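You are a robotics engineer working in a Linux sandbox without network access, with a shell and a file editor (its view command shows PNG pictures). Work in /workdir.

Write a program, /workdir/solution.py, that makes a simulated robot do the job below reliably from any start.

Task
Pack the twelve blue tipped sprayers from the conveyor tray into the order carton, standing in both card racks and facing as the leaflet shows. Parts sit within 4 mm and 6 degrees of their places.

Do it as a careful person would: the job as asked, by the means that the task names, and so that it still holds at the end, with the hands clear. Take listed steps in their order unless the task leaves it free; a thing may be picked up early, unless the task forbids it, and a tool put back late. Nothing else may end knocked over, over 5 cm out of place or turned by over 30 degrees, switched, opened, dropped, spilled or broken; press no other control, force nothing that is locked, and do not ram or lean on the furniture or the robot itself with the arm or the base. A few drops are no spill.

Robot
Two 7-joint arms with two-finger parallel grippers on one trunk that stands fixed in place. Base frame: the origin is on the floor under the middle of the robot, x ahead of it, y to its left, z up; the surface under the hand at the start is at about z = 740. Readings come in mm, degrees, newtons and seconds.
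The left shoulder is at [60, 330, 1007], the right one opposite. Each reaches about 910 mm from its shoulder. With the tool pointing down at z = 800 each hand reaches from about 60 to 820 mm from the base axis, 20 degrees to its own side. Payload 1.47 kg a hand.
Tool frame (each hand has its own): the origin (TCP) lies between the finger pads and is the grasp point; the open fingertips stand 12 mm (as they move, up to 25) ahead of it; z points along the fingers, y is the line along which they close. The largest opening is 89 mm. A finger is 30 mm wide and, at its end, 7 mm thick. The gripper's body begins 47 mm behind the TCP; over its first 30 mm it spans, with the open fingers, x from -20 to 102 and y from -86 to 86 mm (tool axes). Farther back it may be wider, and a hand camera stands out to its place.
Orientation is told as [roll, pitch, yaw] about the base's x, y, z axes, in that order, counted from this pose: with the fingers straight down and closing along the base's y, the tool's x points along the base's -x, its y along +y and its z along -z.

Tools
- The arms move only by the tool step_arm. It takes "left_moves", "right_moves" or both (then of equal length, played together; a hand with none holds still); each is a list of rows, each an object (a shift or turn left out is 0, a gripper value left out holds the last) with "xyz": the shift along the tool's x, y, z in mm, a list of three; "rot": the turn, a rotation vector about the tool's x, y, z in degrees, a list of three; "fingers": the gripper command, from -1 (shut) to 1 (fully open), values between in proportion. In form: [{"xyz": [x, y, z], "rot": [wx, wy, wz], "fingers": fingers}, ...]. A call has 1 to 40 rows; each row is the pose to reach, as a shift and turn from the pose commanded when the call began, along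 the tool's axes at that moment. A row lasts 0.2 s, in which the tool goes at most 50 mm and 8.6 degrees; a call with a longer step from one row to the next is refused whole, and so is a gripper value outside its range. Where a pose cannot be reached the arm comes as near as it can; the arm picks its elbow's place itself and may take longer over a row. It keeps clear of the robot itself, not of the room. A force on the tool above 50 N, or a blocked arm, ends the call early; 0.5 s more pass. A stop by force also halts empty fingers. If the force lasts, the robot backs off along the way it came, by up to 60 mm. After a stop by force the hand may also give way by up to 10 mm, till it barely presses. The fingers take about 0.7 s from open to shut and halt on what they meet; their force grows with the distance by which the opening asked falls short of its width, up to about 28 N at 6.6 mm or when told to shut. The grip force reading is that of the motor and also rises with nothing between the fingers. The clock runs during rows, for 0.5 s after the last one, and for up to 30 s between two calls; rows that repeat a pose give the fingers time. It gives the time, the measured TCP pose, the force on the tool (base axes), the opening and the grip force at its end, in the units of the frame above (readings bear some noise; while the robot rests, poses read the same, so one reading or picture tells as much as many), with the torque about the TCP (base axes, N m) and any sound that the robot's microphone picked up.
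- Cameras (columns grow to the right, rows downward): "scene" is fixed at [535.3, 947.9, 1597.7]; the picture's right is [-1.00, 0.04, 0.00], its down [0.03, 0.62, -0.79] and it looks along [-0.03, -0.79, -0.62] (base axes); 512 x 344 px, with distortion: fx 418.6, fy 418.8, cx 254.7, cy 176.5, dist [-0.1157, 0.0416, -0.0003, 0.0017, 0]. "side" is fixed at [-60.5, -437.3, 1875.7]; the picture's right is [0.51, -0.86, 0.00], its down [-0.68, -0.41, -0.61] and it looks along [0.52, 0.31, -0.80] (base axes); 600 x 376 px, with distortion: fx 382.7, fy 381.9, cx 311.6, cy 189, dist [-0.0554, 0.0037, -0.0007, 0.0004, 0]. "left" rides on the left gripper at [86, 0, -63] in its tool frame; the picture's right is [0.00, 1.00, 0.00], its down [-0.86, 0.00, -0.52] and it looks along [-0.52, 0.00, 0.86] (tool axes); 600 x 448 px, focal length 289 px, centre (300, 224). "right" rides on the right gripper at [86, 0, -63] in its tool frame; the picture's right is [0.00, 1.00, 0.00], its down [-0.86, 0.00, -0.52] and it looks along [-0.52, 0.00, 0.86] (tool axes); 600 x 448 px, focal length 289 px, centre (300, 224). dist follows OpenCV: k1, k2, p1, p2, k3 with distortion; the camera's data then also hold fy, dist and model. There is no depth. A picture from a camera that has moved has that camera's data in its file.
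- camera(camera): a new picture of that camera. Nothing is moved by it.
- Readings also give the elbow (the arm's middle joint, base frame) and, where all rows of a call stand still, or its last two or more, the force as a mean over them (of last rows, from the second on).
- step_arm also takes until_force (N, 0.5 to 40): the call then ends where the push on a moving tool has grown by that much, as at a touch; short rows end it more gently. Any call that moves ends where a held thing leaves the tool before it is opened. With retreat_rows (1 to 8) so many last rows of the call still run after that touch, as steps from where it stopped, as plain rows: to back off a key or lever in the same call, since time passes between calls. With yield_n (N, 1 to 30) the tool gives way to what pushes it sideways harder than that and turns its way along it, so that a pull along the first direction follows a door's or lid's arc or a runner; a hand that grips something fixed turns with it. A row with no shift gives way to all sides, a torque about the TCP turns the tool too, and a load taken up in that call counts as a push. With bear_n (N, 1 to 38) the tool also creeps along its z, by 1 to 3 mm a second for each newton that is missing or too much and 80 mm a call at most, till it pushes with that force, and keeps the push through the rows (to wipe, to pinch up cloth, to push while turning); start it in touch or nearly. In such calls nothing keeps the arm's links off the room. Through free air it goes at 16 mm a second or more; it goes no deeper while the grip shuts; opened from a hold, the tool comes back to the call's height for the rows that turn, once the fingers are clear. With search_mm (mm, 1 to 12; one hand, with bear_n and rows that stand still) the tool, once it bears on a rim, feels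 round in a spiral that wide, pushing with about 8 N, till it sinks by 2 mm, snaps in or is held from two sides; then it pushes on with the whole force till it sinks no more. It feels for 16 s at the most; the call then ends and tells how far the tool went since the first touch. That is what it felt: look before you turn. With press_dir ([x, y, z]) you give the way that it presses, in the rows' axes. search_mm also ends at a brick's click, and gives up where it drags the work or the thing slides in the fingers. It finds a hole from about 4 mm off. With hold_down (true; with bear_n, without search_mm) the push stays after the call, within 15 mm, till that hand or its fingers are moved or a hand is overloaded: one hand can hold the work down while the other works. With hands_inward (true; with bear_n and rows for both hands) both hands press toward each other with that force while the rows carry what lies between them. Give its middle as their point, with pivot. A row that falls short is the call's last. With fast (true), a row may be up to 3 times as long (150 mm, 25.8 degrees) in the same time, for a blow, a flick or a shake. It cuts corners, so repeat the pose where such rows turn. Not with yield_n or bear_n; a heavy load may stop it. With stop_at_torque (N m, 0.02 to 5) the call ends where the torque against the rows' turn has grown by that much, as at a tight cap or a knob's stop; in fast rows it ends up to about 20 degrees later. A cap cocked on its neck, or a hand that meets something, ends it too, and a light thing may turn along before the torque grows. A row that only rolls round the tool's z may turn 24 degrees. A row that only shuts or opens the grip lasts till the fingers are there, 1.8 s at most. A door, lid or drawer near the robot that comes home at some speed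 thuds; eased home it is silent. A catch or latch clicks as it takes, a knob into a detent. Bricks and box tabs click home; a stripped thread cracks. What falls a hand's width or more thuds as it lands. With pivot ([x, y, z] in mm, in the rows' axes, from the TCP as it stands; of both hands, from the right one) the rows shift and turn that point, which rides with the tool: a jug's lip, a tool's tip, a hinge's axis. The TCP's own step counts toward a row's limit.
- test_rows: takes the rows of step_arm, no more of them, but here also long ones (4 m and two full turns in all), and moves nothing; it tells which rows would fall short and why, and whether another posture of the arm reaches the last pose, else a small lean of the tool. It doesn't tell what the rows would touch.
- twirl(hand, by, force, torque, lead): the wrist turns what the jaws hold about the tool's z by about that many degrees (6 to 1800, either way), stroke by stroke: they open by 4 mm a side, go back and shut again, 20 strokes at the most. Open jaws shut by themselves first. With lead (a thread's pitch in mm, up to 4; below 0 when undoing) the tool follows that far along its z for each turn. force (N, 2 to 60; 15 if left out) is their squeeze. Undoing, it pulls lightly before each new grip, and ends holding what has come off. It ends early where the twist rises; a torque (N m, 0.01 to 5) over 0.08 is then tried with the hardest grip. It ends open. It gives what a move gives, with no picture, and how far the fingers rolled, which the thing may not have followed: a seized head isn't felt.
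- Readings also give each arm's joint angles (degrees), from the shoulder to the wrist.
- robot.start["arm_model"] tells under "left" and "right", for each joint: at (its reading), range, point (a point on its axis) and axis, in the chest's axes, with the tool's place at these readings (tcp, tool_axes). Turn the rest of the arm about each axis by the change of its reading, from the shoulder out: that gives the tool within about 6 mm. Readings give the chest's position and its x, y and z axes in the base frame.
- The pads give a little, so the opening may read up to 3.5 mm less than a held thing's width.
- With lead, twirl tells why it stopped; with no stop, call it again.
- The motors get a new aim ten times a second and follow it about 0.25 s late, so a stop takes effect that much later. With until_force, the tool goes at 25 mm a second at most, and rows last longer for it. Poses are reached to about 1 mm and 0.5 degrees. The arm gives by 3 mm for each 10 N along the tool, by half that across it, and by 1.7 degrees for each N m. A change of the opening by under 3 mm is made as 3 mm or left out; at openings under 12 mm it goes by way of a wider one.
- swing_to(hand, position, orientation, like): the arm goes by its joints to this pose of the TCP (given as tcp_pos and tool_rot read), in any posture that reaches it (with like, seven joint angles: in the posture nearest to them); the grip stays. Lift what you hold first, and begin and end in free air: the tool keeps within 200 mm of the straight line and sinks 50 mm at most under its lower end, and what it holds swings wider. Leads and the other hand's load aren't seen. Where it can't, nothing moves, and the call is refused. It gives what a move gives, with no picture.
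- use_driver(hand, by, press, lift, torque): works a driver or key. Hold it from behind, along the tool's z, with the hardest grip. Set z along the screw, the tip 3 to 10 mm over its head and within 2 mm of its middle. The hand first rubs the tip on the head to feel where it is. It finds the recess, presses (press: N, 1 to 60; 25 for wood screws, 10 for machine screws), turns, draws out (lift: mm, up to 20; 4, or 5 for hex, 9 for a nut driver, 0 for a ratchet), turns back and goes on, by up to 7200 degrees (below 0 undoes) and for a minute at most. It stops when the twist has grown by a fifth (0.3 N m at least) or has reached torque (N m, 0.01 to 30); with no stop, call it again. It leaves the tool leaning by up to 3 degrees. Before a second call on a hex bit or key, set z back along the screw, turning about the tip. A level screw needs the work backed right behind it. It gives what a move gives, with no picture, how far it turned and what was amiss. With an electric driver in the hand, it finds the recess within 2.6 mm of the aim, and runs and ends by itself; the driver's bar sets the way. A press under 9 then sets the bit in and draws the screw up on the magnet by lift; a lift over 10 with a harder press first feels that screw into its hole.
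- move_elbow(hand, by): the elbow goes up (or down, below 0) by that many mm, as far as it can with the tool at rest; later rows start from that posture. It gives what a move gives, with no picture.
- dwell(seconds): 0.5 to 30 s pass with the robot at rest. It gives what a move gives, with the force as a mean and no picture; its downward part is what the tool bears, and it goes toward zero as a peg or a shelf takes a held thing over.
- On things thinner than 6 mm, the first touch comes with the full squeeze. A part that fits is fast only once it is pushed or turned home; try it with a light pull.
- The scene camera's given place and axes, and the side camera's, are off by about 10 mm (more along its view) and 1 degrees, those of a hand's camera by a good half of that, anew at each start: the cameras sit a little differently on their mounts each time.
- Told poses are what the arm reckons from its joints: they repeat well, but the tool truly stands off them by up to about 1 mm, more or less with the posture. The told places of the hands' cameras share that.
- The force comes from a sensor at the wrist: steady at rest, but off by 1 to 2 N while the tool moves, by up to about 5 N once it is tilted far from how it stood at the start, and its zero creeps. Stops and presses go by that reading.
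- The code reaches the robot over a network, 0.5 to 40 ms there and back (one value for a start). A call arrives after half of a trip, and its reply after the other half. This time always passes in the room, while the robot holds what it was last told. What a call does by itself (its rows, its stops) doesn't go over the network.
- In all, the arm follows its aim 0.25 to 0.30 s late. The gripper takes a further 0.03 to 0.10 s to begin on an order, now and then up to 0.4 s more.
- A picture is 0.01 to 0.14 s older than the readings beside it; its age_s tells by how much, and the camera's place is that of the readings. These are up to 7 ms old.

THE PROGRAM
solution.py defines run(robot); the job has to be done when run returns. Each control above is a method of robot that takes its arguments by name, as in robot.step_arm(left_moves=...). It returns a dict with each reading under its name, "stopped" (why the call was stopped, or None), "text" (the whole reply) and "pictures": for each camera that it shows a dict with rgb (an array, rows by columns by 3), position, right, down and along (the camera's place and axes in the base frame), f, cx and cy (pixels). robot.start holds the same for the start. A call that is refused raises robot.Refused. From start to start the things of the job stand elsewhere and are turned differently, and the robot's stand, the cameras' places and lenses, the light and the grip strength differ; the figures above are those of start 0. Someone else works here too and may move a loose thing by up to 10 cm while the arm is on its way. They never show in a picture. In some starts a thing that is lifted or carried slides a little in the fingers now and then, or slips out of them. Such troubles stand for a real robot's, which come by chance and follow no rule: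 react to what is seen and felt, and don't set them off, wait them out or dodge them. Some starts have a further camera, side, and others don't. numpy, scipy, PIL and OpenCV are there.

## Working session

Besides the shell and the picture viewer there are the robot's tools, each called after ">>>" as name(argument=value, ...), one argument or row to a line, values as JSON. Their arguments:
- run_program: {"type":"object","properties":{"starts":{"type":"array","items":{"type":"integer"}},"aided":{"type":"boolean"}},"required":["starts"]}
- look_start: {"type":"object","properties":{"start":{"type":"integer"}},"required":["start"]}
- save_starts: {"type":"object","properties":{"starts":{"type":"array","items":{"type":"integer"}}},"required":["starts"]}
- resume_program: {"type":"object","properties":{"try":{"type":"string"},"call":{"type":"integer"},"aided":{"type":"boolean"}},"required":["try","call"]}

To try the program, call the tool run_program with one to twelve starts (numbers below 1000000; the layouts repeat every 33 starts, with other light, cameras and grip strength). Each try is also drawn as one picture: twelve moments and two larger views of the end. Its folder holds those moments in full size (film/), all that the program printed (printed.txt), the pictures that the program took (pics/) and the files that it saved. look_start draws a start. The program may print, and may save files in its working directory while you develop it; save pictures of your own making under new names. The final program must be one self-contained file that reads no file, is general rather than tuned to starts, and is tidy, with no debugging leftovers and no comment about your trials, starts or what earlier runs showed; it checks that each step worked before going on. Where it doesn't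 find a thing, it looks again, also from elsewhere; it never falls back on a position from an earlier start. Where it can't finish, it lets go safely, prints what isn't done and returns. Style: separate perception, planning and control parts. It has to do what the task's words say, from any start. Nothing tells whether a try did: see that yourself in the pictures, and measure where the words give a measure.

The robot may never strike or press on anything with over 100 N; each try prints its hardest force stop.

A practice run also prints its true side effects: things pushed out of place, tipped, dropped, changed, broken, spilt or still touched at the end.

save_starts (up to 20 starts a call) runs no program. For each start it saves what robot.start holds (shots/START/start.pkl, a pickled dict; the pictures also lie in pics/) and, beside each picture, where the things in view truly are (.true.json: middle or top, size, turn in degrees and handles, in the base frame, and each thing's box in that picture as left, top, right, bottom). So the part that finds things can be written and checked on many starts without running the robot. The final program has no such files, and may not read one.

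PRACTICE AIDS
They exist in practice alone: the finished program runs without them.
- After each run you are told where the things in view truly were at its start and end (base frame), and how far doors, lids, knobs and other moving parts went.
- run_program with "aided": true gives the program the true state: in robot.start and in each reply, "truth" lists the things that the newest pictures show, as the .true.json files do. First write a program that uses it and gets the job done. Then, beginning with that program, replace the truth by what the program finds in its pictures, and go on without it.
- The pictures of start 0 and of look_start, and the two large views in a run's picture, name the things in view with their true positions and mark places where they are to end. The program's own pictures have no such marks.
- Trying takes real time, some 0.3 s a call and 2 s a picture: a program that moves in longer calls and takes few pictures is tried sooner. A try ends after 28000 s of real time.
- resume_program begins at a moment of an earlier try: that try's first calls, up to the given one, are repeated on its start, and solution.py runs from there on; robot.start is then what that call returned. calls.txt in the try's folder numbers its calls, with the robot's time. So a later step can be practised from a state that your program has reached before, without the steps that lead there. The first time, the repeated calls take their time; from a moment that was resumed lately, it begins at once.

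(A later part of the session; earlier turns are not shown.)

```bash
cd /workdir && ls && wc -l src/*.py && cat build.py
```

```text
build.py
core.py
dev
mont.py
pics
runs
shots
solution.py
src
src_015
src_020
src_022
start0
tools_sum.py
  146 src/a_head.py
  454 src/b_vision.py
  167 src/c_sprayer.py
  330 src/d_plan.py
  147 src/e_arm.py
  552 src/f_job.py
 1796 total
import glob,sys
src=''.join(open(f).read() for f in sorted(glob.glob('/workdir/src/*.py'))).rstrip()+'\n'
open('/workdir/core.py','w').write(src)
if len(sys.argv)>1: open('/workdir/solution.py','w').write(src+''.join('\n\n'+open(f).read() for f in sys.argv[1:] if f!='final'))
```

```bash
cd /workdir && cat src/f_job.py
```

```text
# ======================================================================================
# The job
# ======================================================================================

TABLE_DECK_Z = TABLE_Z + RACK_HEIGHT
CARTON_DECK_Z = CARTON_FLOOR_Z + RACK_HEIGHT


class Packer:
    def __init__(self, robot):
        self.left, self.right = Arm(robot, "left"), Arm(robot, "right")
        self.carton = None
        self.racks = []              # poses of the racks in the carton, left one first
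        self.rack_offset = np.eye(4)     # where the hand has to bring a rack against where it is then seen
        self.disturbed = False       # a rack may have fallen or been moved
        self.tray = []               # poses of the sprayers that wait in the tray
        self.seats = {}              # for the places that hold a sprayer, where its seat was found
        self.hole_offsets = collections.defaultdict(list)    # by heading: a hole seen from near against from afar
        self.packed = set()          # places whose sprayer was seen to sit right
        self.lost = False            # a sprayer has slipped out of a hand

    # ---- Looking around -------------------------------------------------------------

    def calibrate(self, arm, x, y, deck_z):
        for dx, dy, height in ((0, 0, 340), (-30, 20, 320), (10, -20, 380)):
            views = [arm.look_from(pose) for pose in survey_points(arm.hand, x + dx, y + dy, deck_z + height)]
            mount = find_mount(views, deck_z)
            if mount is not None:
                arm.mount = mount
                return
        raise Trouble(f"the {arm.hand} camera could not be calibrated on the racks")

    def find_loose_racks(self, spread=ON_A_LEVEL):
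        """The racks that stand on the table, the one nearest to the carton first."""
        for x, y in ((590, -430), (600, -280), (560, -600), (480, -430)):
            view = self.right.look_from(viewpoint("right", x, y, 1190, 60))
            racks = [pose for pose, _ in find_racks(view, TABLE_DECK_Z, spread)
                     if self.carton is None or flat_distance(pose, self.carton) > 120]
            if racks:
                return sorted(racks, key=lambda pose: -pose[1, 3])
        return []

    def find_carton(self):
        for x, y in ((590, -100), (560, -200), (600, 0)):
            view = self.right.look_from(viewpoint("right", x, y, 1220, 60))
            rough = spot_carton(view, shift(x, y), 200, 2)
            self.carton = fit_carton(self.right.look_from(viewpoint("right", *rough[:2, 3], 1150, 90)), rough)
            if self.carton is not None:
                return
        raise Trouble("the carton was not found")

    def views_into_carton(self):
        """Views from several sides, in each of which the carton has been measured anew."""
        for dx, dy, heading in ((0, -55, 90), (-50, -20, 45), (-30, 0, 0)):
            view = self.right.look_from(viewpoint("right", *self.carton[:2, 3] + [dx, dy], 1175, heading))
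            carton = fit_carton(view, self.carton)
            if carton is not None:
                self.carton = carton
                yield view

    def look_around(self):
        self.left.go_home()
        self.right.go_home()
        racks = self.find_loose_racks((8, 8, 8, 1, 1, 3))
        if not racks:
            raise Trouble("no rack was found on the table")
        self.calibrate(self.right, *np.mean([pose[:2, 3] for pose in racks], axis=0), TABLE_DECK_Z)
        self.find_carton()

    # ---- Racks ----------------------------------------------------------------------

    def count_racks(self, expected, reckoned=None):
        """Measures the racks that stand in the carton. `reckoned` is where the hand has just left one."""
        self.racks = []
        for view in self.views_into_carton():
            racks = [pose for pose, _ in find_racks(view, CARTON_DECK_Z) if flat_distance(pose, self.carton) < 70]
            self.racks = max(self.racks, sorted(racks, key=lambda pose: -pose[1, 3]), key=len)
            if len(racks) >= expected:
                break
        for rack in self.racks:
            if reckoned is not None and flat_distance(rack, reckoned) < 4:
                self.rack_offset = shift(reckoned[0, 3] - rack[0, 3])

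    def take_rack(self, rack, goals):
        """Grips a rack on the table by its tab, following it if it is moved meanwhile."""
        arm = self.right
        for _ in range(5):
            grip, tilt = plan_rack_grip(rack, TAB_GRIP_HEIGHT, goals)
            view = arm.look_from(within_reach("right", shift(0, 0, 115) @ rack_grip(rack, grip, tilt)), opening=40)
            seen = [pose for pose, _ in find_racks(view, TABLE_DECK_Z) if flat_distance(pose, rack) < 125]
            if not seen:
                raise Trouble("a rack is no longer where it was")
            former, rack = rack, min(seen, key=lambda pose: flat_distance(pose, rack))
            if (gap(former, rack) > (4, 3)).any():
                continue
            tool = rack_grip(rack, grip, tilt)
            if (rack_is_at(arm.look_from(shift(0, 0, 45) @ tool, step=20), rack) and not arm.feel(tool)
                    and rack_is_at(arm.look(), rack) and arm.seize(inverse(grip), TAB_WIDTHS)):
                return
            arm.rise(tool[2, 3] + 45, step=15)
        raise Trouble("a rack could not be gripped")

    def check_rack_grip(self):
        arm = self.right
        view = arm.look()
        pose = fit_held_rack(view, view.tool @ arm.held)
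        if pose is not None:
            arm.held = inverse(view.tool) @ pose

    def lower_rack(self, slot, entry):
        """Lowers the held rack into the carton beside its slot, moves it over and sets it down."""
        arm = self.right

        def tool(x, y, height):
            return self.rack_offset @ slot @ shift(x, y, height) @ inverse(arm.held)

        arm.move(shift(0, 0, 40) @ arm.aim, step=15)
        arm.rise(tool(0, 0, RACK_CARRY_HEIGHT)[2, 3], step=25)
        for x in (0, 0, 2.5, -2.5):
            arm.move(tool(x, entry, RACK_CARRY_HEIGHT), step=30)
            self.check_rack_grip()
            arm.move(tool(x, entry, 156))
            if not arm.feel(tool(x, entry, 130), step=3):
                break
        else:
            raise Trouble("a rack does not go into the carton")
        if abs(entry) > 10:
            arm.feel(tool(0, entry, 16))
        arm.feel(tool(0, 0, 16 if abs(entry) > 10 else 130))
        arm.feel(tool(0, 0, 16))
        self.check_rack_grip()
        arm.feel(tool(0, 0, 7), step=2)
        arm.touch(tool(0, 0, -1), step=2)
        if (arm.pose @ arm.held)[2, 3] > CARTON_DECK_Z + 6:
            raise Trouble("a rack does not go down to the carton's floor")
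        return self.release_rack(arm.held, 24)

    def release_rack(self, held, opening):
        """Lets go of a rack that stands. Gives its pose as the hand reckons it."""
        arm = self.right
        reckoned = arm.pose @ held
        arm.set_fingers(opening)
        arm.back_off(45)
        arm.rise(1040)
        return reckoned

    def shift_rack(self, rack, slot):
        """Nips the tab of a rack that stands in the carton, and slides it to its slot."""
        arm = self.right
        rack, slot = self.rack_offset @ rack, self.rack_offset @ slot
        grip, tilt = plan_rack_grip(rack, TAB_NIP_HEIGHT, [slot])
        tool = rack_grip(rack, grip, tilt)
        arm.move(within_reach("right", shift(0, 0, 80) @ tool), shift(0, 0, 30) @ tool, opening=14)
        if arm.feel(tool) or not arm.seize(inverse(grip), TAB_WIDTHS):
            raise Trouble("a rack's tab could not be gripped")
        with contextlib.suppress(Trouble):
            arm.lift(2.5)
            arm.feel(shift(0, 0, 2.5) @ slot @ grip)
            arm.touch(shift(0, 0, -0.5) @ slot @ grip, step=1)
        return self.release_rack(inverse(grip), 14)

    def pack_rack(self, index):
        """Sees to it that a rack stands in this slot, unless one does already."""
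        if self.disturbed:
            self.sort_out_racks()
            self.count_racks(index + 1)
            self.disturbed = False
        if len(self.racks) <= index:
            slot, entry = slot_of(self.carton, index), (-80, 3)[index]
            if self.right.held is None:
                racks = self.find_loose_racks()
                if not racks:
                    raise Trouble("no rack was found on the table")
                self.take_rack(racks[0], [slot @ shift(0, 0, 16), slot @ shift(0, entry, RACK_CARRY_HEIGHT)])
            self.count_racks(index + 1, self.lower_rack(slot, entry))
        for tolerance in (1.8, 2.2, 2.6, None):
            if len(self.racks) <= index:
                raise Trouble("a rack is not seen in the carton")
            errors = [rack_error(rack, slot_of(self.carton, k)) for k, rack in enumerate(self.racks)]
            worst = int(np.argmax(errors))
            if tolerance is None or errors[worst] < tolerance:
                break
            self.count_racks(index + 1, self.shift_rack(self.racks[worst], slot_of(self.carton, worst)))
        if errors[worst] > 4:
            raise Trouble("a rack does not stay in its slot")
        self.right.go_home()

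    def search_racks(self):
        """The racks in and around the carton, however they stand or lie."""
        views = []
        for dx, first, z in ((-30, 260, 1170), (20, 340, 1220), (-60, 200, 1110)):
            x, y = self.carton[:2, 3] + [dx, first]
            for y in np.arange(y, max(y - 950, -820), -170):
                with contextlib.suppress(Trouble):
                    views.append(self.right.look_from(viewpoint("right", x, y, z, 0, 32)))
            racks = find_any_racks(views)
            if len(racks) == 2:
                break
        self.right.go_home()
        return racks

    def pull_free(self, rack):
        """Draws a gripped rack out of where it lies, by a way on which it does not take the carton along."""
        arm = self.right
        start, idle = arm.aim, arm.load
        for way in ways_out(rack, self.carton):
            passed = [start]
            for offset in way:
                if arm.feel(within_reach("right", shift(*offset) @ start), force=6) or arm.load > idle + 2.2 * RACK_WEIGHT:
                    break
                passed.append(arm.aim)
            else:
                return
            arm.touch(*reversed(passed), force=8)
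        arm.set_fingers(36)
        arm.back_off(50)
        raise Trouble("a tumbled rack is caught")

    def stand_rack_up(self, rack, others):
        """Lifts a tumbled rack by its tab, turns it upright and stands it on the table."""
        arm = self.right
        spots = [shift(*self.carton[:2, 3] - [dx, dy], TABLE_DECK_Z) for dx in (0, 35) for dy in range(200, 561, 30)]
        spots.append(upright(*arm.source[:2, 3], TABLE_DECK_Z, wrap(yaw_of(arm.source), 180)))
        grip, tool, end = plan_righting(rack, self.carton, others, spots)
        before = tool @ shift(0, 0, -50)
        arm.move(aloft(before), shift(0, 0, 30) @ before, opening=36)
        arm.feel(before)
        if arm.feel(tool) and gap(arm.pose, tool)[0] > 10 or not arm.seize(inverse(grip), TAB_WIDTHS):
            raise Trouble("a tumbled rack could not be gripped")
        self.pull_free(rack)
        arm.source = end @ arm.held
        arm.move(aloft(arm.aim), aloft(end), within_reach("right", shift(0, 0, 60) @ end), step=30)
        arm.feel(shift(0, 0, -5) @ end)
        self.release_rack(arm.held, 36)
        arm.go_home()

    def sort_out_racks(self):
        """Stands up the racks that have tumbled. One that is out of the way waits until the table is free."""
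        for _ in range(4):
            racks = sorted(self.search_racks(), key=lambda rack: -rack[2, 3])
            level = [stands_level(rack, self.carton) for rack in racks]
            afar = [flat_distance(rack, self.carton) > 190 for rack in racks]
            if all(level) or any(level) and all(afar):
                return
            self.stand_rack_up(racks.pop(level.index(False)), racks)
        raise Trouble("a rack does not stand up")

    def after_rack_trouble(self):
        """Puts a rack that is still held back, and gets the hand clear."""
        self.disturbed = True
        if self.right.held is not None:
            self.right.rise(1080, step=15)
            self.right.put_back()
        self.right.rise(1040, step=20)
        self.right.go_home()

    # ---- Sprayers -------------------------------------------------------------------

    def find_in_tray(self):
        """The blue tipped sprayers in the tray, those nearest to the robot first."""
        x, y = self.carton[:2, 3] + [0, 320]
        wanted, sprayers = len(PLACES) - len(self.seats) - (self.right.held is not None), []
        for dx, dy in ((-10, 0), (-70, -50), (50, 60), (50, -50), (-70, 60), (0, 180)):
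            view = self.left.look_from(viewpoint("left", x + dx, y + dy, 1190, 90))
            for pose in find_upright_sprayers(view, TRAY_DECK_Z, (x - 250, x + 250), (y - 200, y + 350)):
                if all(flat_distance(pose, other) > 25 for other in sprayers):
                    sprayers.append(pose)
            if len(sprayers) >= wanted:
                break
        nearest = min((pose[0, 3] for pose in sprayers), default=0)
        return sorted(sprayers, key=lambda pose: (round((pose[0, 3] - nearest) / 55), pose[1, 3]))

    def look_at_sprayer(self, arm, seat, fit):
        """Measures the sprayer that stands at or near this seat. Gives None if there is none."""
        tilt = Passage(arm.hand, seat).tilt
        way = []
        if flat_distance(arm.pose, seat) > 60:
            way = [within_reach(arm.hand, shift(0, 0, 150) @ seat @ SPRAYER_GRIP)]
        for back, height in ((0, 85), (15, 110), (-15, 70)):
            above = seat @ shift(-back, 0, height) @ SPRAYER_GRIP
            view = arm.look_from(*way, within_reach(arm.hand, tipped(above, tilt, above[:3, 3])), opening=42)
            pose, share = fit(view, seat)
            if share > GOOD_FIT:
                return pose
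            way = []
        return None

    def check_grip(self, arm, view):
        """Measures the held sprayer anew. Tells whether it has slid in the fingers."""
        seen, share = fit_held_sprayer(view, view.tool @ arm.held)
        if share < GOOD_FIT:
            return False
        former, now = arm.held, inverse(view.tool) @ seen
        # The head is centred between the fingers, so what it seems to be off by is the camera's own error.
        arm.mount = view.mount = shift(-carry(now, HEAD_MIDDLE)[1]) @ view.mount
        arm.held = between_fingers(now)
        return np.linalg.norm(carry(arm.held, TUBE_TIP) - carry(former, TUBE_TIP)) > 1.5

    def grip_sprayer(self, arm, sprayer, seat, play, tilt=0.0):
        """Closes the fingers on a sprayer's head, straightening it over its seat."""
        standing = upright(*carry(sprayer, HEAD_MIDDLE), yaw_of(seat)) @ inverse(shift(*HEAD_MIDDLE))
        passage = Passage(arm.hand, seat, tilt=tilt)
        around = astride(standing, SPRAYER_GRIP, passage.tilt)
        for inward in np.sign(passage.tilt) * np.array([0, 2, 4]):
            arm.move(within_reach(arm.hand, shift(-inward, 0, OVER_HEAD) @ around), step=15,
                     opening=opening_astride(passage.tilt, play))
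            if not arm.feel(shift(-inward) @ around) or arm.pose[2, 3] < around[2, 3] + 6:
                break
        else:
            raise Trouble("the fingers do not get around a sprayer")
        along, _, up = (inverse(seat) @ standing)[:3, 3]
        closing = seat @ shift(along, 0, up) @ inverse(seat) @ passage.tool(0)
        if gap(closing, arm.aim)[0] > 1.5:
            arm.touch(closing, step=2, force=5)
        if not arm.seize(between_fingers(inverse(standing @ SPRAYER_GRIP) @ sprayer), HEAD_WIDTHS):
            raise Trouble("the fingers did not close on a sprayer's head")
        self.check_grip(arm, arm.look())

    def take_sprayer(self, arm, seat, fit):
        """Draws the sprayer that stands at this seat out of its hole."""
        sprayer = self.look_at_sprayer(arm, seat, fit)
        if sprayer is None:
            raise Trouble("a sprayer is no longer where it was")
        seat = sprayer if tilt_of(sprayer) < 0.1 else upright(*seat[:3, 3], yaw_of(sprayer))
        self.grip_sprayer(arm, sprayer, seat, ROOMY)
        passage = Passage(arm.hand, seat, arm.held)
        arm.move(*(passage.tool(lift) for lift in (10, 40, TUBE_LENGTH + 14)), step=20)
        arm.move(passage.aloft(CARRY_TIP_Z))

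    def free_beside(self, place):
        taken = {other[:2] for other in self.seats}
        return [hole for hole in range(len(HOLES)) if abs(hole - place.hole) == 1 and (place.rack, hole) not in taken]

    def bring_over(self, arm, place):
        """Carries the held sprayer to where the camera sees its hole. Gives the seat."""
        for back, nearer in ((85, 0), (100, 20), (75, -20)):
            behind = shift(-nearer, 0, 0) @ seat_of(self.racks[place.rack], place) @ shift(-back, 0, 0)
            view = arm.look_from(Passage(arm.hand, behind, arm.held).aloft(CARRY_TIP_Z))
            self.check_grip(arm, view)
            rack, seen = refit_rack(view, self.racks[place.rack], place.hole, [place.hole] + self.free_beside(place))
            if place.hole in seen:
                self.racks[place.rack] = rack
                offset = np.median(self.hole_offsets[place.heading][-3:] or [(0, 0)], axis=0)
                return shift(*offset) @ seat_of(rack, place)
        raise Trouble("the next hole is not seen to be free")

    def sight_hole(self, arm, view, place, seat):
        """The seat as measured from close by on the free holes beside it; the sprayer hides its own."""
        sprayer, far = view.tool @ arm.held, seat_of(self.racks[place.rack], place)
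        rack, seen = refit_rack(view, shift(*seat[:2, 3] - far[:2, 3]) @ self.racks[place.rack], place.hole,
                                self.free_beside(place), lambda points: behind_sprayer(view, sprayer, points))
        return seat_of(rack, place) if seen else seat

    def thread_tube(self, arm, place, seat):
        """Lowers the tube through the hole. Gives the seat under the spot where it went in."""
        def passage():
            return Passage(arm.hand, seat @ nudge, arm.held, wall_tilt(place))

        way = [Passage(arm.hand, seat, arm.held).aloft(905)]
        for nudge in [np.eye(4)] * 2 + ring(4, 4) + ring(7, 8):
            for _ in range(3):
                view, way = arm.look_from(*way, passage().tool(TUBE_LENGTH + 18), step=25), []
                if not self.check_grip(arm, view):
                    break
            arm.touch(passage().tool(TUBE_LENGTH + 12), passage().tool(TUBE_LENGTH - 12), step=3, force=2)
            if passage().lift_at(arm.pose) < TUBE_LENGTH - 6:
                return seat @ nudge
            arm.lift(10)
        raise Trouble("a sprayer's tube does not find its hole")

    def set_down(self, arm, place, seat):
        """Lowers the collar into its recess, feeling around if it lands on the deck, and lets go."""
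        arm.touch(Passage(arm.hand, seat, arm.held, wall_tilt(place)).tool(14))
        nudges = [np.eye(4)] * 2 + ring(1.4, 4) + ring(2.4, 6) + [np.eye(4)]
        for nudge in nudges:
            view = arm.look()
            self.check_grip(arm, view)
            seat = self.sight_hole(arm, view, place, seat)
            passage = Passage(arm.hand, seat @ nudge, arm.held, wall_tilt(place))
            arm.touch(passage.tool(9), passage.tool(-0.5), step=2, force=2)
            height = passage.lift_at(arm.pose)
            if height < RECESS_DEPTH / 2 or nudge is nudges[-1] and height < RECESS_DEPTH + 2:
                break
            arm.lift(max(14 - height, 4))
        else:
            raise Trouble("a sprayer does not go down to its seat")
        self.seats[place] = passage.seat
        arm.set_fingers(opening_astride(passage.tilt, SNUG))
        # A tipped sprayer is pushed up, and rights itself between the fingers as they rise.
        if abs(passage.tilt) > WALL_TILT:
            arm.move(astride(passage.seat, passage.grip, passage.tilt), step=2)
        arm.move(shift(0, 0, OVER_HEAD) @ arm.aim, step=7)

    def put(self, arm, place):
        seat = self.thread_tube(arm, place, self.bring_over(arm, place))
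        self.set_down(arm, place, seat)
        far = seat_of(self.racks[place.rack], place)
        self.hole_offsets[place.heading].append(self.seats[place][:2, 3] - far[:2, 3])

    def settle(self, arm, place):
        """Checks that the sprayer at this place sits right, and sets it anew if it does not."""
        for attempt in range(4):
            seat = self.seats[place]
            sprayer = self.look_at_sprayer(arm, seat, fit_sprayer_in_hole)
            if sprayer is None:
                del self.seats[place]
                self.lost = True
                raise Trouble("a sprayer is not seen in its hole")
            if sits_right(sprayer, seat, 1 + attempt / 8):
                self.packed.add(place)
                return
            if attempt < 3:
                turned = yaw_of(inverse(seat) @ sprayer)
                self.grip_sprayer(arm, sprayer, seat @ turn("z", turned - np.clip(turned, -6, 6)), SNUG, wall_tilt(place))
                del self.seats[place]
                arm.lift(10, step=5)
                self.set_down(arm, place, seat)
        raise Trouble("a sprayer does not sit right")

    def load_left_hand(self):
        if self.left.held is None:
            self.tray = self.tray or self.find_in_tray()
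            if not self.tray:
                raise Trouble("no blue tipped sprayer is left in the tray")
            self.take_sprayer(self.left, self.tray.pop(0), fit_upright_sprayer)

    def load_right_hand(self):
        if self.right.held is None:
            if RELAY not in self.seats:
                self.load_left_hand()
                self.put(self.left, RELAY)
            self.left.go_home()
            try:
                self.take_sprayer(self.right, self.seats[RELAY], fit_sprayer_in_hole)
            finally:
                del self.seats[RELAY]

    def pack_sprayer(self, place):
        """Sees to it that a sprayer sits right at this place, going on from wherever things are."""
        arm = self.right if place.heading > 0 else self.left
        if place not in self.seats:
            self.load_right_hand() if arm is self.right else self.load_left_hand()
            self.put(arm, place)
        self.settle(arm, place)
        arm.go_home()

    def after_sprayer_trouble(self, place):
        """Gets the hands clear and sees where the sprayer that was on its way is now."""
        self.clear_hands()
        self.tray = []
        if self.left.held is not None or self.right.held is not None or place in self.seats:
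            return
        arm = self.right if place.heading > 0 else self.left
        for spot in [place] + [RELAY] * (arm is self.right):
            seat = seat_of(self.racks[spot.rack], spot)
            if spot not in self.seats and self.look_at_sprayer(arm, seat, fit_sprayer_in_hole) is not None:
                self.seats[spot] = seat
        arm.go_home()

    # ---- The whole ------------------------------------------------------------------

    def clear_hands(self):
        """Draws both hands out of the work and to their waiting places, with what they hold."""
        for arm in sorted((self.left, self.right), key=lambda arm: -gap(HOME[arm.hand][0], arm.pose)[0]):
            if arm.pose[2, 3] < 990:
                arm.back_off(30) if arm.held is None else arm.lift(TUBE_LENGTH + 10)
            arm.go_home()

    def measure_sprayers(self):
        """The poses of those packed sprayers that are seen upright."""
        sprayers = {}
        for view in self.views_into_carton():
            for place in self.packed - set(sprayers):
                pose, share = fit_upright_sprayer(view, seat_of(slot_of(self.carton, place.rack), place))
                if share > GOOD_FIT:
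                    sprayers[place] = inverse(self.carton) @ pose
            if len(sprayers) == len(self.packed):
                break
        return {place: self.carton @ pose for place, pose in sprayers.items()}

    def inspect(self):
        """Measures the packed carton from above. Centres a rack that has crept, and unmarks what does not sit right."""
        for attempt in range(4):
            sprayers = self.measure_sprayers()
            doubtful, crept = self.packed - set(sprayers), []
            for index in range(len(self.racks)):
                own = {place: pose for place, pose in sprayers.items() if place.rack == index}
                if len(own) < 3:
                    continue
                slot = slot_of(self.carton, index)
                rack = rack_under(slot, own)
                for place, sprayer in own.items():
                    if not sits_right(sprayer, seat_of(rack, place), 1.3):
                        doubtful.add(place)
                    self.seats[place] = seat_of(rack, place)
                self.racks[index] = rack
                crept.append((rack_error(rack, slot), index))
            error, index = max(crept, default=(0, 0))
            if attempt == 3 or error < 1.6 + 0.2 * attempt:
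                break
            self.shift_rack(self.racks[index], slot_of(self.carton, index))
        self.packed -= doubtful
        self.right.go_home()

    def insist(self, step, recover, tries):
        """Does a step, getting over what goes wrong in it. Tells whether it was done."""
        for _ in range(tries):
            try:
                step()
                return True
            except Trouble as trouble:
                print("Trouble:", trouble)
            with contextlib.suppress(Trouble):
                recover()
        return False

    def calibrate_left(self):
        self.calibrate(self.left, *self.carton[:2, 3] + [-20, 0], CARTON_DECK_Z)
        self.left.go_home()

    def work(self):
        if not (self.insist(self.look_around, self.clear_hands, 2)
                and all(self.insist(lambda: self.pack_rack(index), self.after_rack_trouble, 8) for index in (0, 1))
                and self.insist(self.calibrate_left, self.clear_hands, 2)):
            return
        for _ in range(2):
            for place in PLACES:
                if place not in self.packed:
                    self.insist(lambda: self.pack_sprayer(place), lambda: self.after_sprayer_trouble(place), 4)
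            self.insist(self.inspect, self.clear_hands, 2)
            if len(self.packed) == len(PLACES):
                return

    def finish(self):
        """Lets go of anything still held, gets the hands clear and tells what is not done."""
        for arm in (self.left, self.right):
            with contextlib.suppress(Trouble):
                if arm.held is not None:
                    arm.put_back()
                arm.go_home()
        missing = [f"{('left', 'right')[index]} rack" for index in range(len(self.racks), 2)]
        missing += [f"sprayer {place.hole + 1} from the near end of the {('left', 'right')[place.rack]} rack"
                    for place in PLACES if place not in self.packed]
        print("Not done: " + "; ".join(missing) if missing else "Both racks and all twelve sprayers are packed.")


def run(robot):
    packer = Packer(robot)
    try:
        packer.work()
    finally:
        packer.finish()
```

```bash
cd /workdir && cat src/a_head.py src/e_arm.py
```

```text
"""Packs twelve blue tipped sprayers into the order carton, as the leaflet shows.

The two card racks go into the carton side by side; six sprayers then stand in the far half with
their tips to the robot's left, and six in the near half with their tips to its right.

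Lengths are in mm and angles in degrees. A pose is a 4 x 4 matrix in the robot's base frame.
"""
import collections
import contextlib
import itertools

import cv2
import numpy as np
from scipy import ndimage, stats
from scipy.spatial.transform import Rotation

# ======================================================================================
# Shapes of the things and of the robot
# ======================================================================================

TABLE_Z = 740.0
TRAY_DECK_Z = 850.0

# Carton: origin in the middle of its floor, x along its length.
CARTON_FLOOR_Z = 746.0
CARTON_HALF = (160.3, 97.2)
# Lines along its rim, from the wall's inner edge to the flap's fold: kind of edge, then the distance
# from the middle and the height at the end walls and at the side walls.
CARTON_RIM = (("light", (160.3, 135.2), (97.2, 140.0)), ("seam", (164.7, 136.1), (100.9, 142.1)),
              ("colour", (169.4, 138.7), (105.8, 144.2)))

# Rack: origin in the middle of its deck, x along its length. A card tab stands across the middle.
RACK_HEIGHT = 74.0
RACK_HALF = (158.0, 47.0)
RACK_SLOT_Y = 48.5
RACK_WEIGHT = 0.7                # newtons
TAB_HEIGHT = 64.0
HOLES = np.array([[-131, 8, 0], [-82.5, 8, 0], [-34, 8, 0],
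                  [34, -8, 0], [82.5, -8, 0], [131, -8, 0]], float)
RECESS_RADIUS = 16.3
RECESS_DEPTH = 4.0

# Sprayer: origin in the middle of the collar's foot, x toward the tip.
# Head and nozzle are given by their cross sections: x, half width, bottom, top.
HEAD = np.array([[-30.5, 10.6, 28.5, 57.6], [-22.0, 13.2, 23.4, 62.2], [2.6, 13.4, 23.0, 61.0],
                 [3.6, 13.9, 23.0, 60.95], [16.8, 11.45, 33.0, 58.1]])
NOZZLE = np.array([[16.8, 8.45, 36.4, 53.2], [43.5, 8.8, 36.2, 53.5], [45.8, 6.5, 37.5, 51.3]])
# Lines across its top that show from close by: kind of edge, x, z, half length.
SPRAYER_LINES = (("light", 43.5, 53.5, 7), ("seam", 29.8, 53.3, 7.5), ("light", 16.8, 58.1, 9),
                 ("colour", 3.35, 61.0, 11))
COLLAR_RADIUS = 15.0
TUBE_LENGTH = 62.0
TUBE_TIP = (0.0, 0.0, -TUBE_LENGTH)

# Robot.
SHOULDER = {"left": np.array([60.0, 330.0, 1007.0]), "right": np.array([60.0, -330.0, 1007.0])}
FULL_OPENING = 89.0
FINGERTIPS = (0.0, 0.0, 25.5)
CAMERA_IN_TOOL = np.array([[0.0, -0.85603, -0.51692, 86.2], [1.0, 0.0, 0.0, 0.0],
                           [0.0, -0.51692, 0.85603, -63.1], [0.0, 0.0, 0.0, 1.0]])


# ======================================================================================
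# Geometry
# ======================================================================================

def shift(x=0.0, y=0.0, z=0.0):
    pose = np.eye(4)
    pose[:3, 3] = x, y, z
    return pose


def twist(vector):
    """The pose given by a shift and a rotation vector."""
    pose = shift(*vector[:3])
    pose[:3, :3] = cv2.Rodrigues(np.radians(np.asarray(vector[3:6], float)))[0]
    return pose


def as_vector(pose):
    return np.append(pose[:3, 3], Rotation.from_matrix(pose[:3, :3]).as_rotvec(degrees=True))


def turn(axis, angle):
    return twist([0, 0, 0] + [angle * (axis == name) for name in "xyz"])


def upright(x, y, z, yaw=0.0):
    return shift(x, y, z) @ turn("z", yaw)


def inverse(pose):
    return np.linalg.inv(pose)


def carry(pose, points):
    """Points moved by a pose, or by each of a stack of poses."""
    points = np.asarray(points, float)
    moved = points @ np.swapaxes(pose[..., :3, :3], -1, -2)
    return moved + (pose[..., None, :3, 3] if points.ndim > 1 else pose[..., :3, 3])


def wrap(angle, period=360.0):
    return (angle + period / 2) % period - period / 2


def yaw_of(pose):
    return np.degrees(np.arctan2(pose[1, 0], pose[0, 0]))


def tilt_of(pose):
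    return np.degrees(np.arccos(np.clip(pose[2, 2], -1, 1)))


def gap(a, b):
    """Distance and angle between two poses."""
    return np.linalg.norm(as_vector(inverse(a) @ b).reshape(2, 3), axis=1)


def between(a, b, share):
    """The pose that lies this share of the straight way from a to b."""
    return a @ twist(share * as_vector(inverse(a) @ b))


def flat_distance(a, b):
    return np.hypot(*(a[:2, 3] - b[:2, 3]))


def unit(vectors):
    return vectors / np.maximum(np.linalg.norm(vectors, axis=-1, keepdims=True), 1e-9)


def span(reach, step):
    """Values from -reach to reach."""
    count = int(round(reach / step))
    return np.arange(-count, count + 1) * float(step)


def varied(pose, pivot, xs=(0,), ys=(0,), zs=(0,), rolls=(0,), pitches=(0,), yaws=(0,)):
    """A stack of poses: this one, shifted and turned about the pivot in all the given ways."""
    turns = np.array([shift(*pivot) @ twist([0, 0, 0, *angles]) @ inverse(shift(*pivot))
                      for angles in itertools.product(rolls, pitches, yaws)])
    shifts = np.array([shift(*step) for step in itertools.product(xs, ys, zs)])
    return (pose @ shifts[:, None] @ turns[None]).reshape(-1, 4, 4)


# ======================================================================================
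# Control
# ======================================================================================

class Arm:
    """Moves one arm by poses in the base frame and takes its camera's pictures."""
    LEVEL = np.diag([-1.0, 1.0, -1.0])

    def __init__(self, robot, hand):
        self.robot, self.hand = robot, hand
        self.reading = robot.start
        self.bias = np.zeros(3)      # the tool's place as the camera's data give it, against its reading
        self.looks = 0
        self.aim = self.pose         # the pose last commanded, from which the next rows count
        self.mount = np.eye(4)       # the camera's true place against its told one
        self.held = None             # the held thing's pose in the tool's frame
        self.width = 0.0             # the opening at which it was gripped
        self.source = None           # where it was taken from

    @property
    def pose(self):
        pose = shift(*self.reading[self.hand + "_tcp_pos"] + self.bias)
        turned = Rotation.from_euler("xyz", self.reading[self.hand + "_tool_rot"], degrees=True)
        pose[:3, :3] = turned.as_matrix() @ self.LEVEL
        return pose

    @property
    def opening(self):
        return self.reading[self.hand + "_opening"]

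    @property
    def load(self):
        return -self.reading[self.hand + "_force"][2]

    def call(self, tool, **arguments):
        try:
            self.reading = tool(**arguments)
        except self.robot.Refused as refusal:
            raise Trouble(f"the {self.hand} arm refused a move: {refusal}") from refusal

    def check_hold(self):
        if self.held is not None and (self.opening < self.width / 2 or "left the tool" in str(self.reading["stopped"])):
            self.held, self.aim = None, self.pose
            raise Dropped(f"something slipped out of the {self.hand} hand")

    def play(self, targets, step, opening=None, **options):
        """Leads the tool through the targets in straight lines. Tells why it was stopped, if it was."""
        path = straight_path([self.aim, *targets], step)
        while len(path) > 1:
            part, path = path[:39], path[38:]
            vectors = [as_vector(inverse(self.aim) @ pose).tolist() for pose in part[1:] + part[-1:] * 2]
            fingers = {} if opening is None or self.held is not None else {"fingers": 2 * opening / FULL_OPENING - 1}
            rows = [{"xyz": vector[:3], "rot": vector[3:], **fingers} for vector in vectors]
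            self.call(self.robot.step_arm, **{self.hand + "_moves": rows}, **options)
            stopped = self.reading["stopped"]
            self.aim = nearest_on_path(part, self.pose) if stopped else between(part[-1], self.pose, 0.4)
            if (gap(self.aim, self.pose) > (2.0, 1.2)).any():
                self.aim = self.pose
            self.check_hold()
            if stopped:
                return stopped
        return None

    def move(self, *targets, step=45.0, opening=None):
        """A move through free air."""
        for way in (turn_outward(self.hand, self.aim, targets[0]) + list(targets), targets[-1:]):
            stopped = self.play(way, step, opening)
            if stopped and "force" in stopped:
                raise Trouble(f"the {self.hand} hand met something: {stopped}")
            if not stopped and (gap(self.pose, targets[-1]) < (3, 2)).all():
                return
        raise Trouble(f"the {self.hand} arm did not get where it should")

    def touch(self, *targets, step=5.0, force=3.0):
        """A slow move that ends at the first touch. Tells whether it touched."""
        return bool(self.play(targets, step, until_force=force))

    def feel(self, target, step=5.0, force=3.0):
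        """A slow move that ends where a touch is felt twice at the same spot. Tells whether it was."""
        last = None
        for _ in range(6):
            if not self.touch(target, step=step, force=force):
                return False
            if gap(self.aim, target)[0] < 1 or last is not None and gap(last, self.pose)[0] < 1.5:
                break
            last, step = self.pose, min(step, 2.5)
        return True

    def set_fingers(self, opening):
        self.held = None
        self.call(self.robot.step_arm, **{self.hand + "_moves": [{"fingers": 2 * opening / FULL_OPENING - 1}]})

    def seize(self, held, widths):
        """Shuts the fingers on a thing with this pose in the tool's frame. Tells whether its width is as expected."""
        former = self.opening
        self.set_fingers(0)
        if widths[0] < self.opening < widths[1]:
            self.held, self.width, self.source = held, self.opening, self.pose @ held
        else:
            self.set_fingers(former)
        return self.held is not None

    def back_off(self, distance, step=10.0):
        """Draws the hand back along its fingers."""
        self.move(self.aim @ shift(0, 0, -distance), step=step)

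    def lift(self, height, step=15.0):
        """Raises the held thing along its own upright axis."""
        self.move(self.aim @ self.held @ shift(0, 0, height) @ inverse(self.held), step=step)

    def put_back(self):
        """Sets the held thing, which must hang free, down where it was taken from."""
        grip = inverse(self.held)
        self.move(within_reach(self.hand, shift(0, 0, 170) @ self.source @ grip),
                  within_reach(self.hand, self.source @ shift(0, 0, 80) @ grip), step=25)
        self.feel(self.source @ grip)
        self.set_fingers(self.width + 8)
        self.back_off(40)

    def rise(self, z, step=45.0):
        if self.aim[2, 3] < z - 3:
            self.move(within_reach(self.hand, shift(0, 0, z - self.aim[2, 3]) @ self.aim), step=step)

    def go_home(self):
        """To the waiting place beside the work, in a posture from which all later moves are possible."""
        home, posture = HOME[self.hand]
        if (gap(home, self.pose) < (5, 3)).all():
            return
        self.rise(1010 if self.held is None else 1100)
        angles = Rotation.from_matrix(home[:3, :3] @ self.LEVEL).as_euler("xyz", degrees=True)
        self.call(self.robot.swing_to, hand=self.hand, position=home[:3, 3].tolist(), orientation=angles.tolist(),
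                  like=posture)
        self.aim = self.pose
        self.check_hold()

    def look(self):
        view = View(self.robot.camera(camera=self.hand)["pictures"][self.hand], self.mount, self.opening)
        self.looks += 1
        change = (view.tool - self.pose)[:3, 3] / self.looks
        self.bias, self.aim = self.bias + change, shift(*change) @ self.aim
        return view

    def look_from(self, *targets, **options):
        self.move(*targets, **options)
        return self.look()
```

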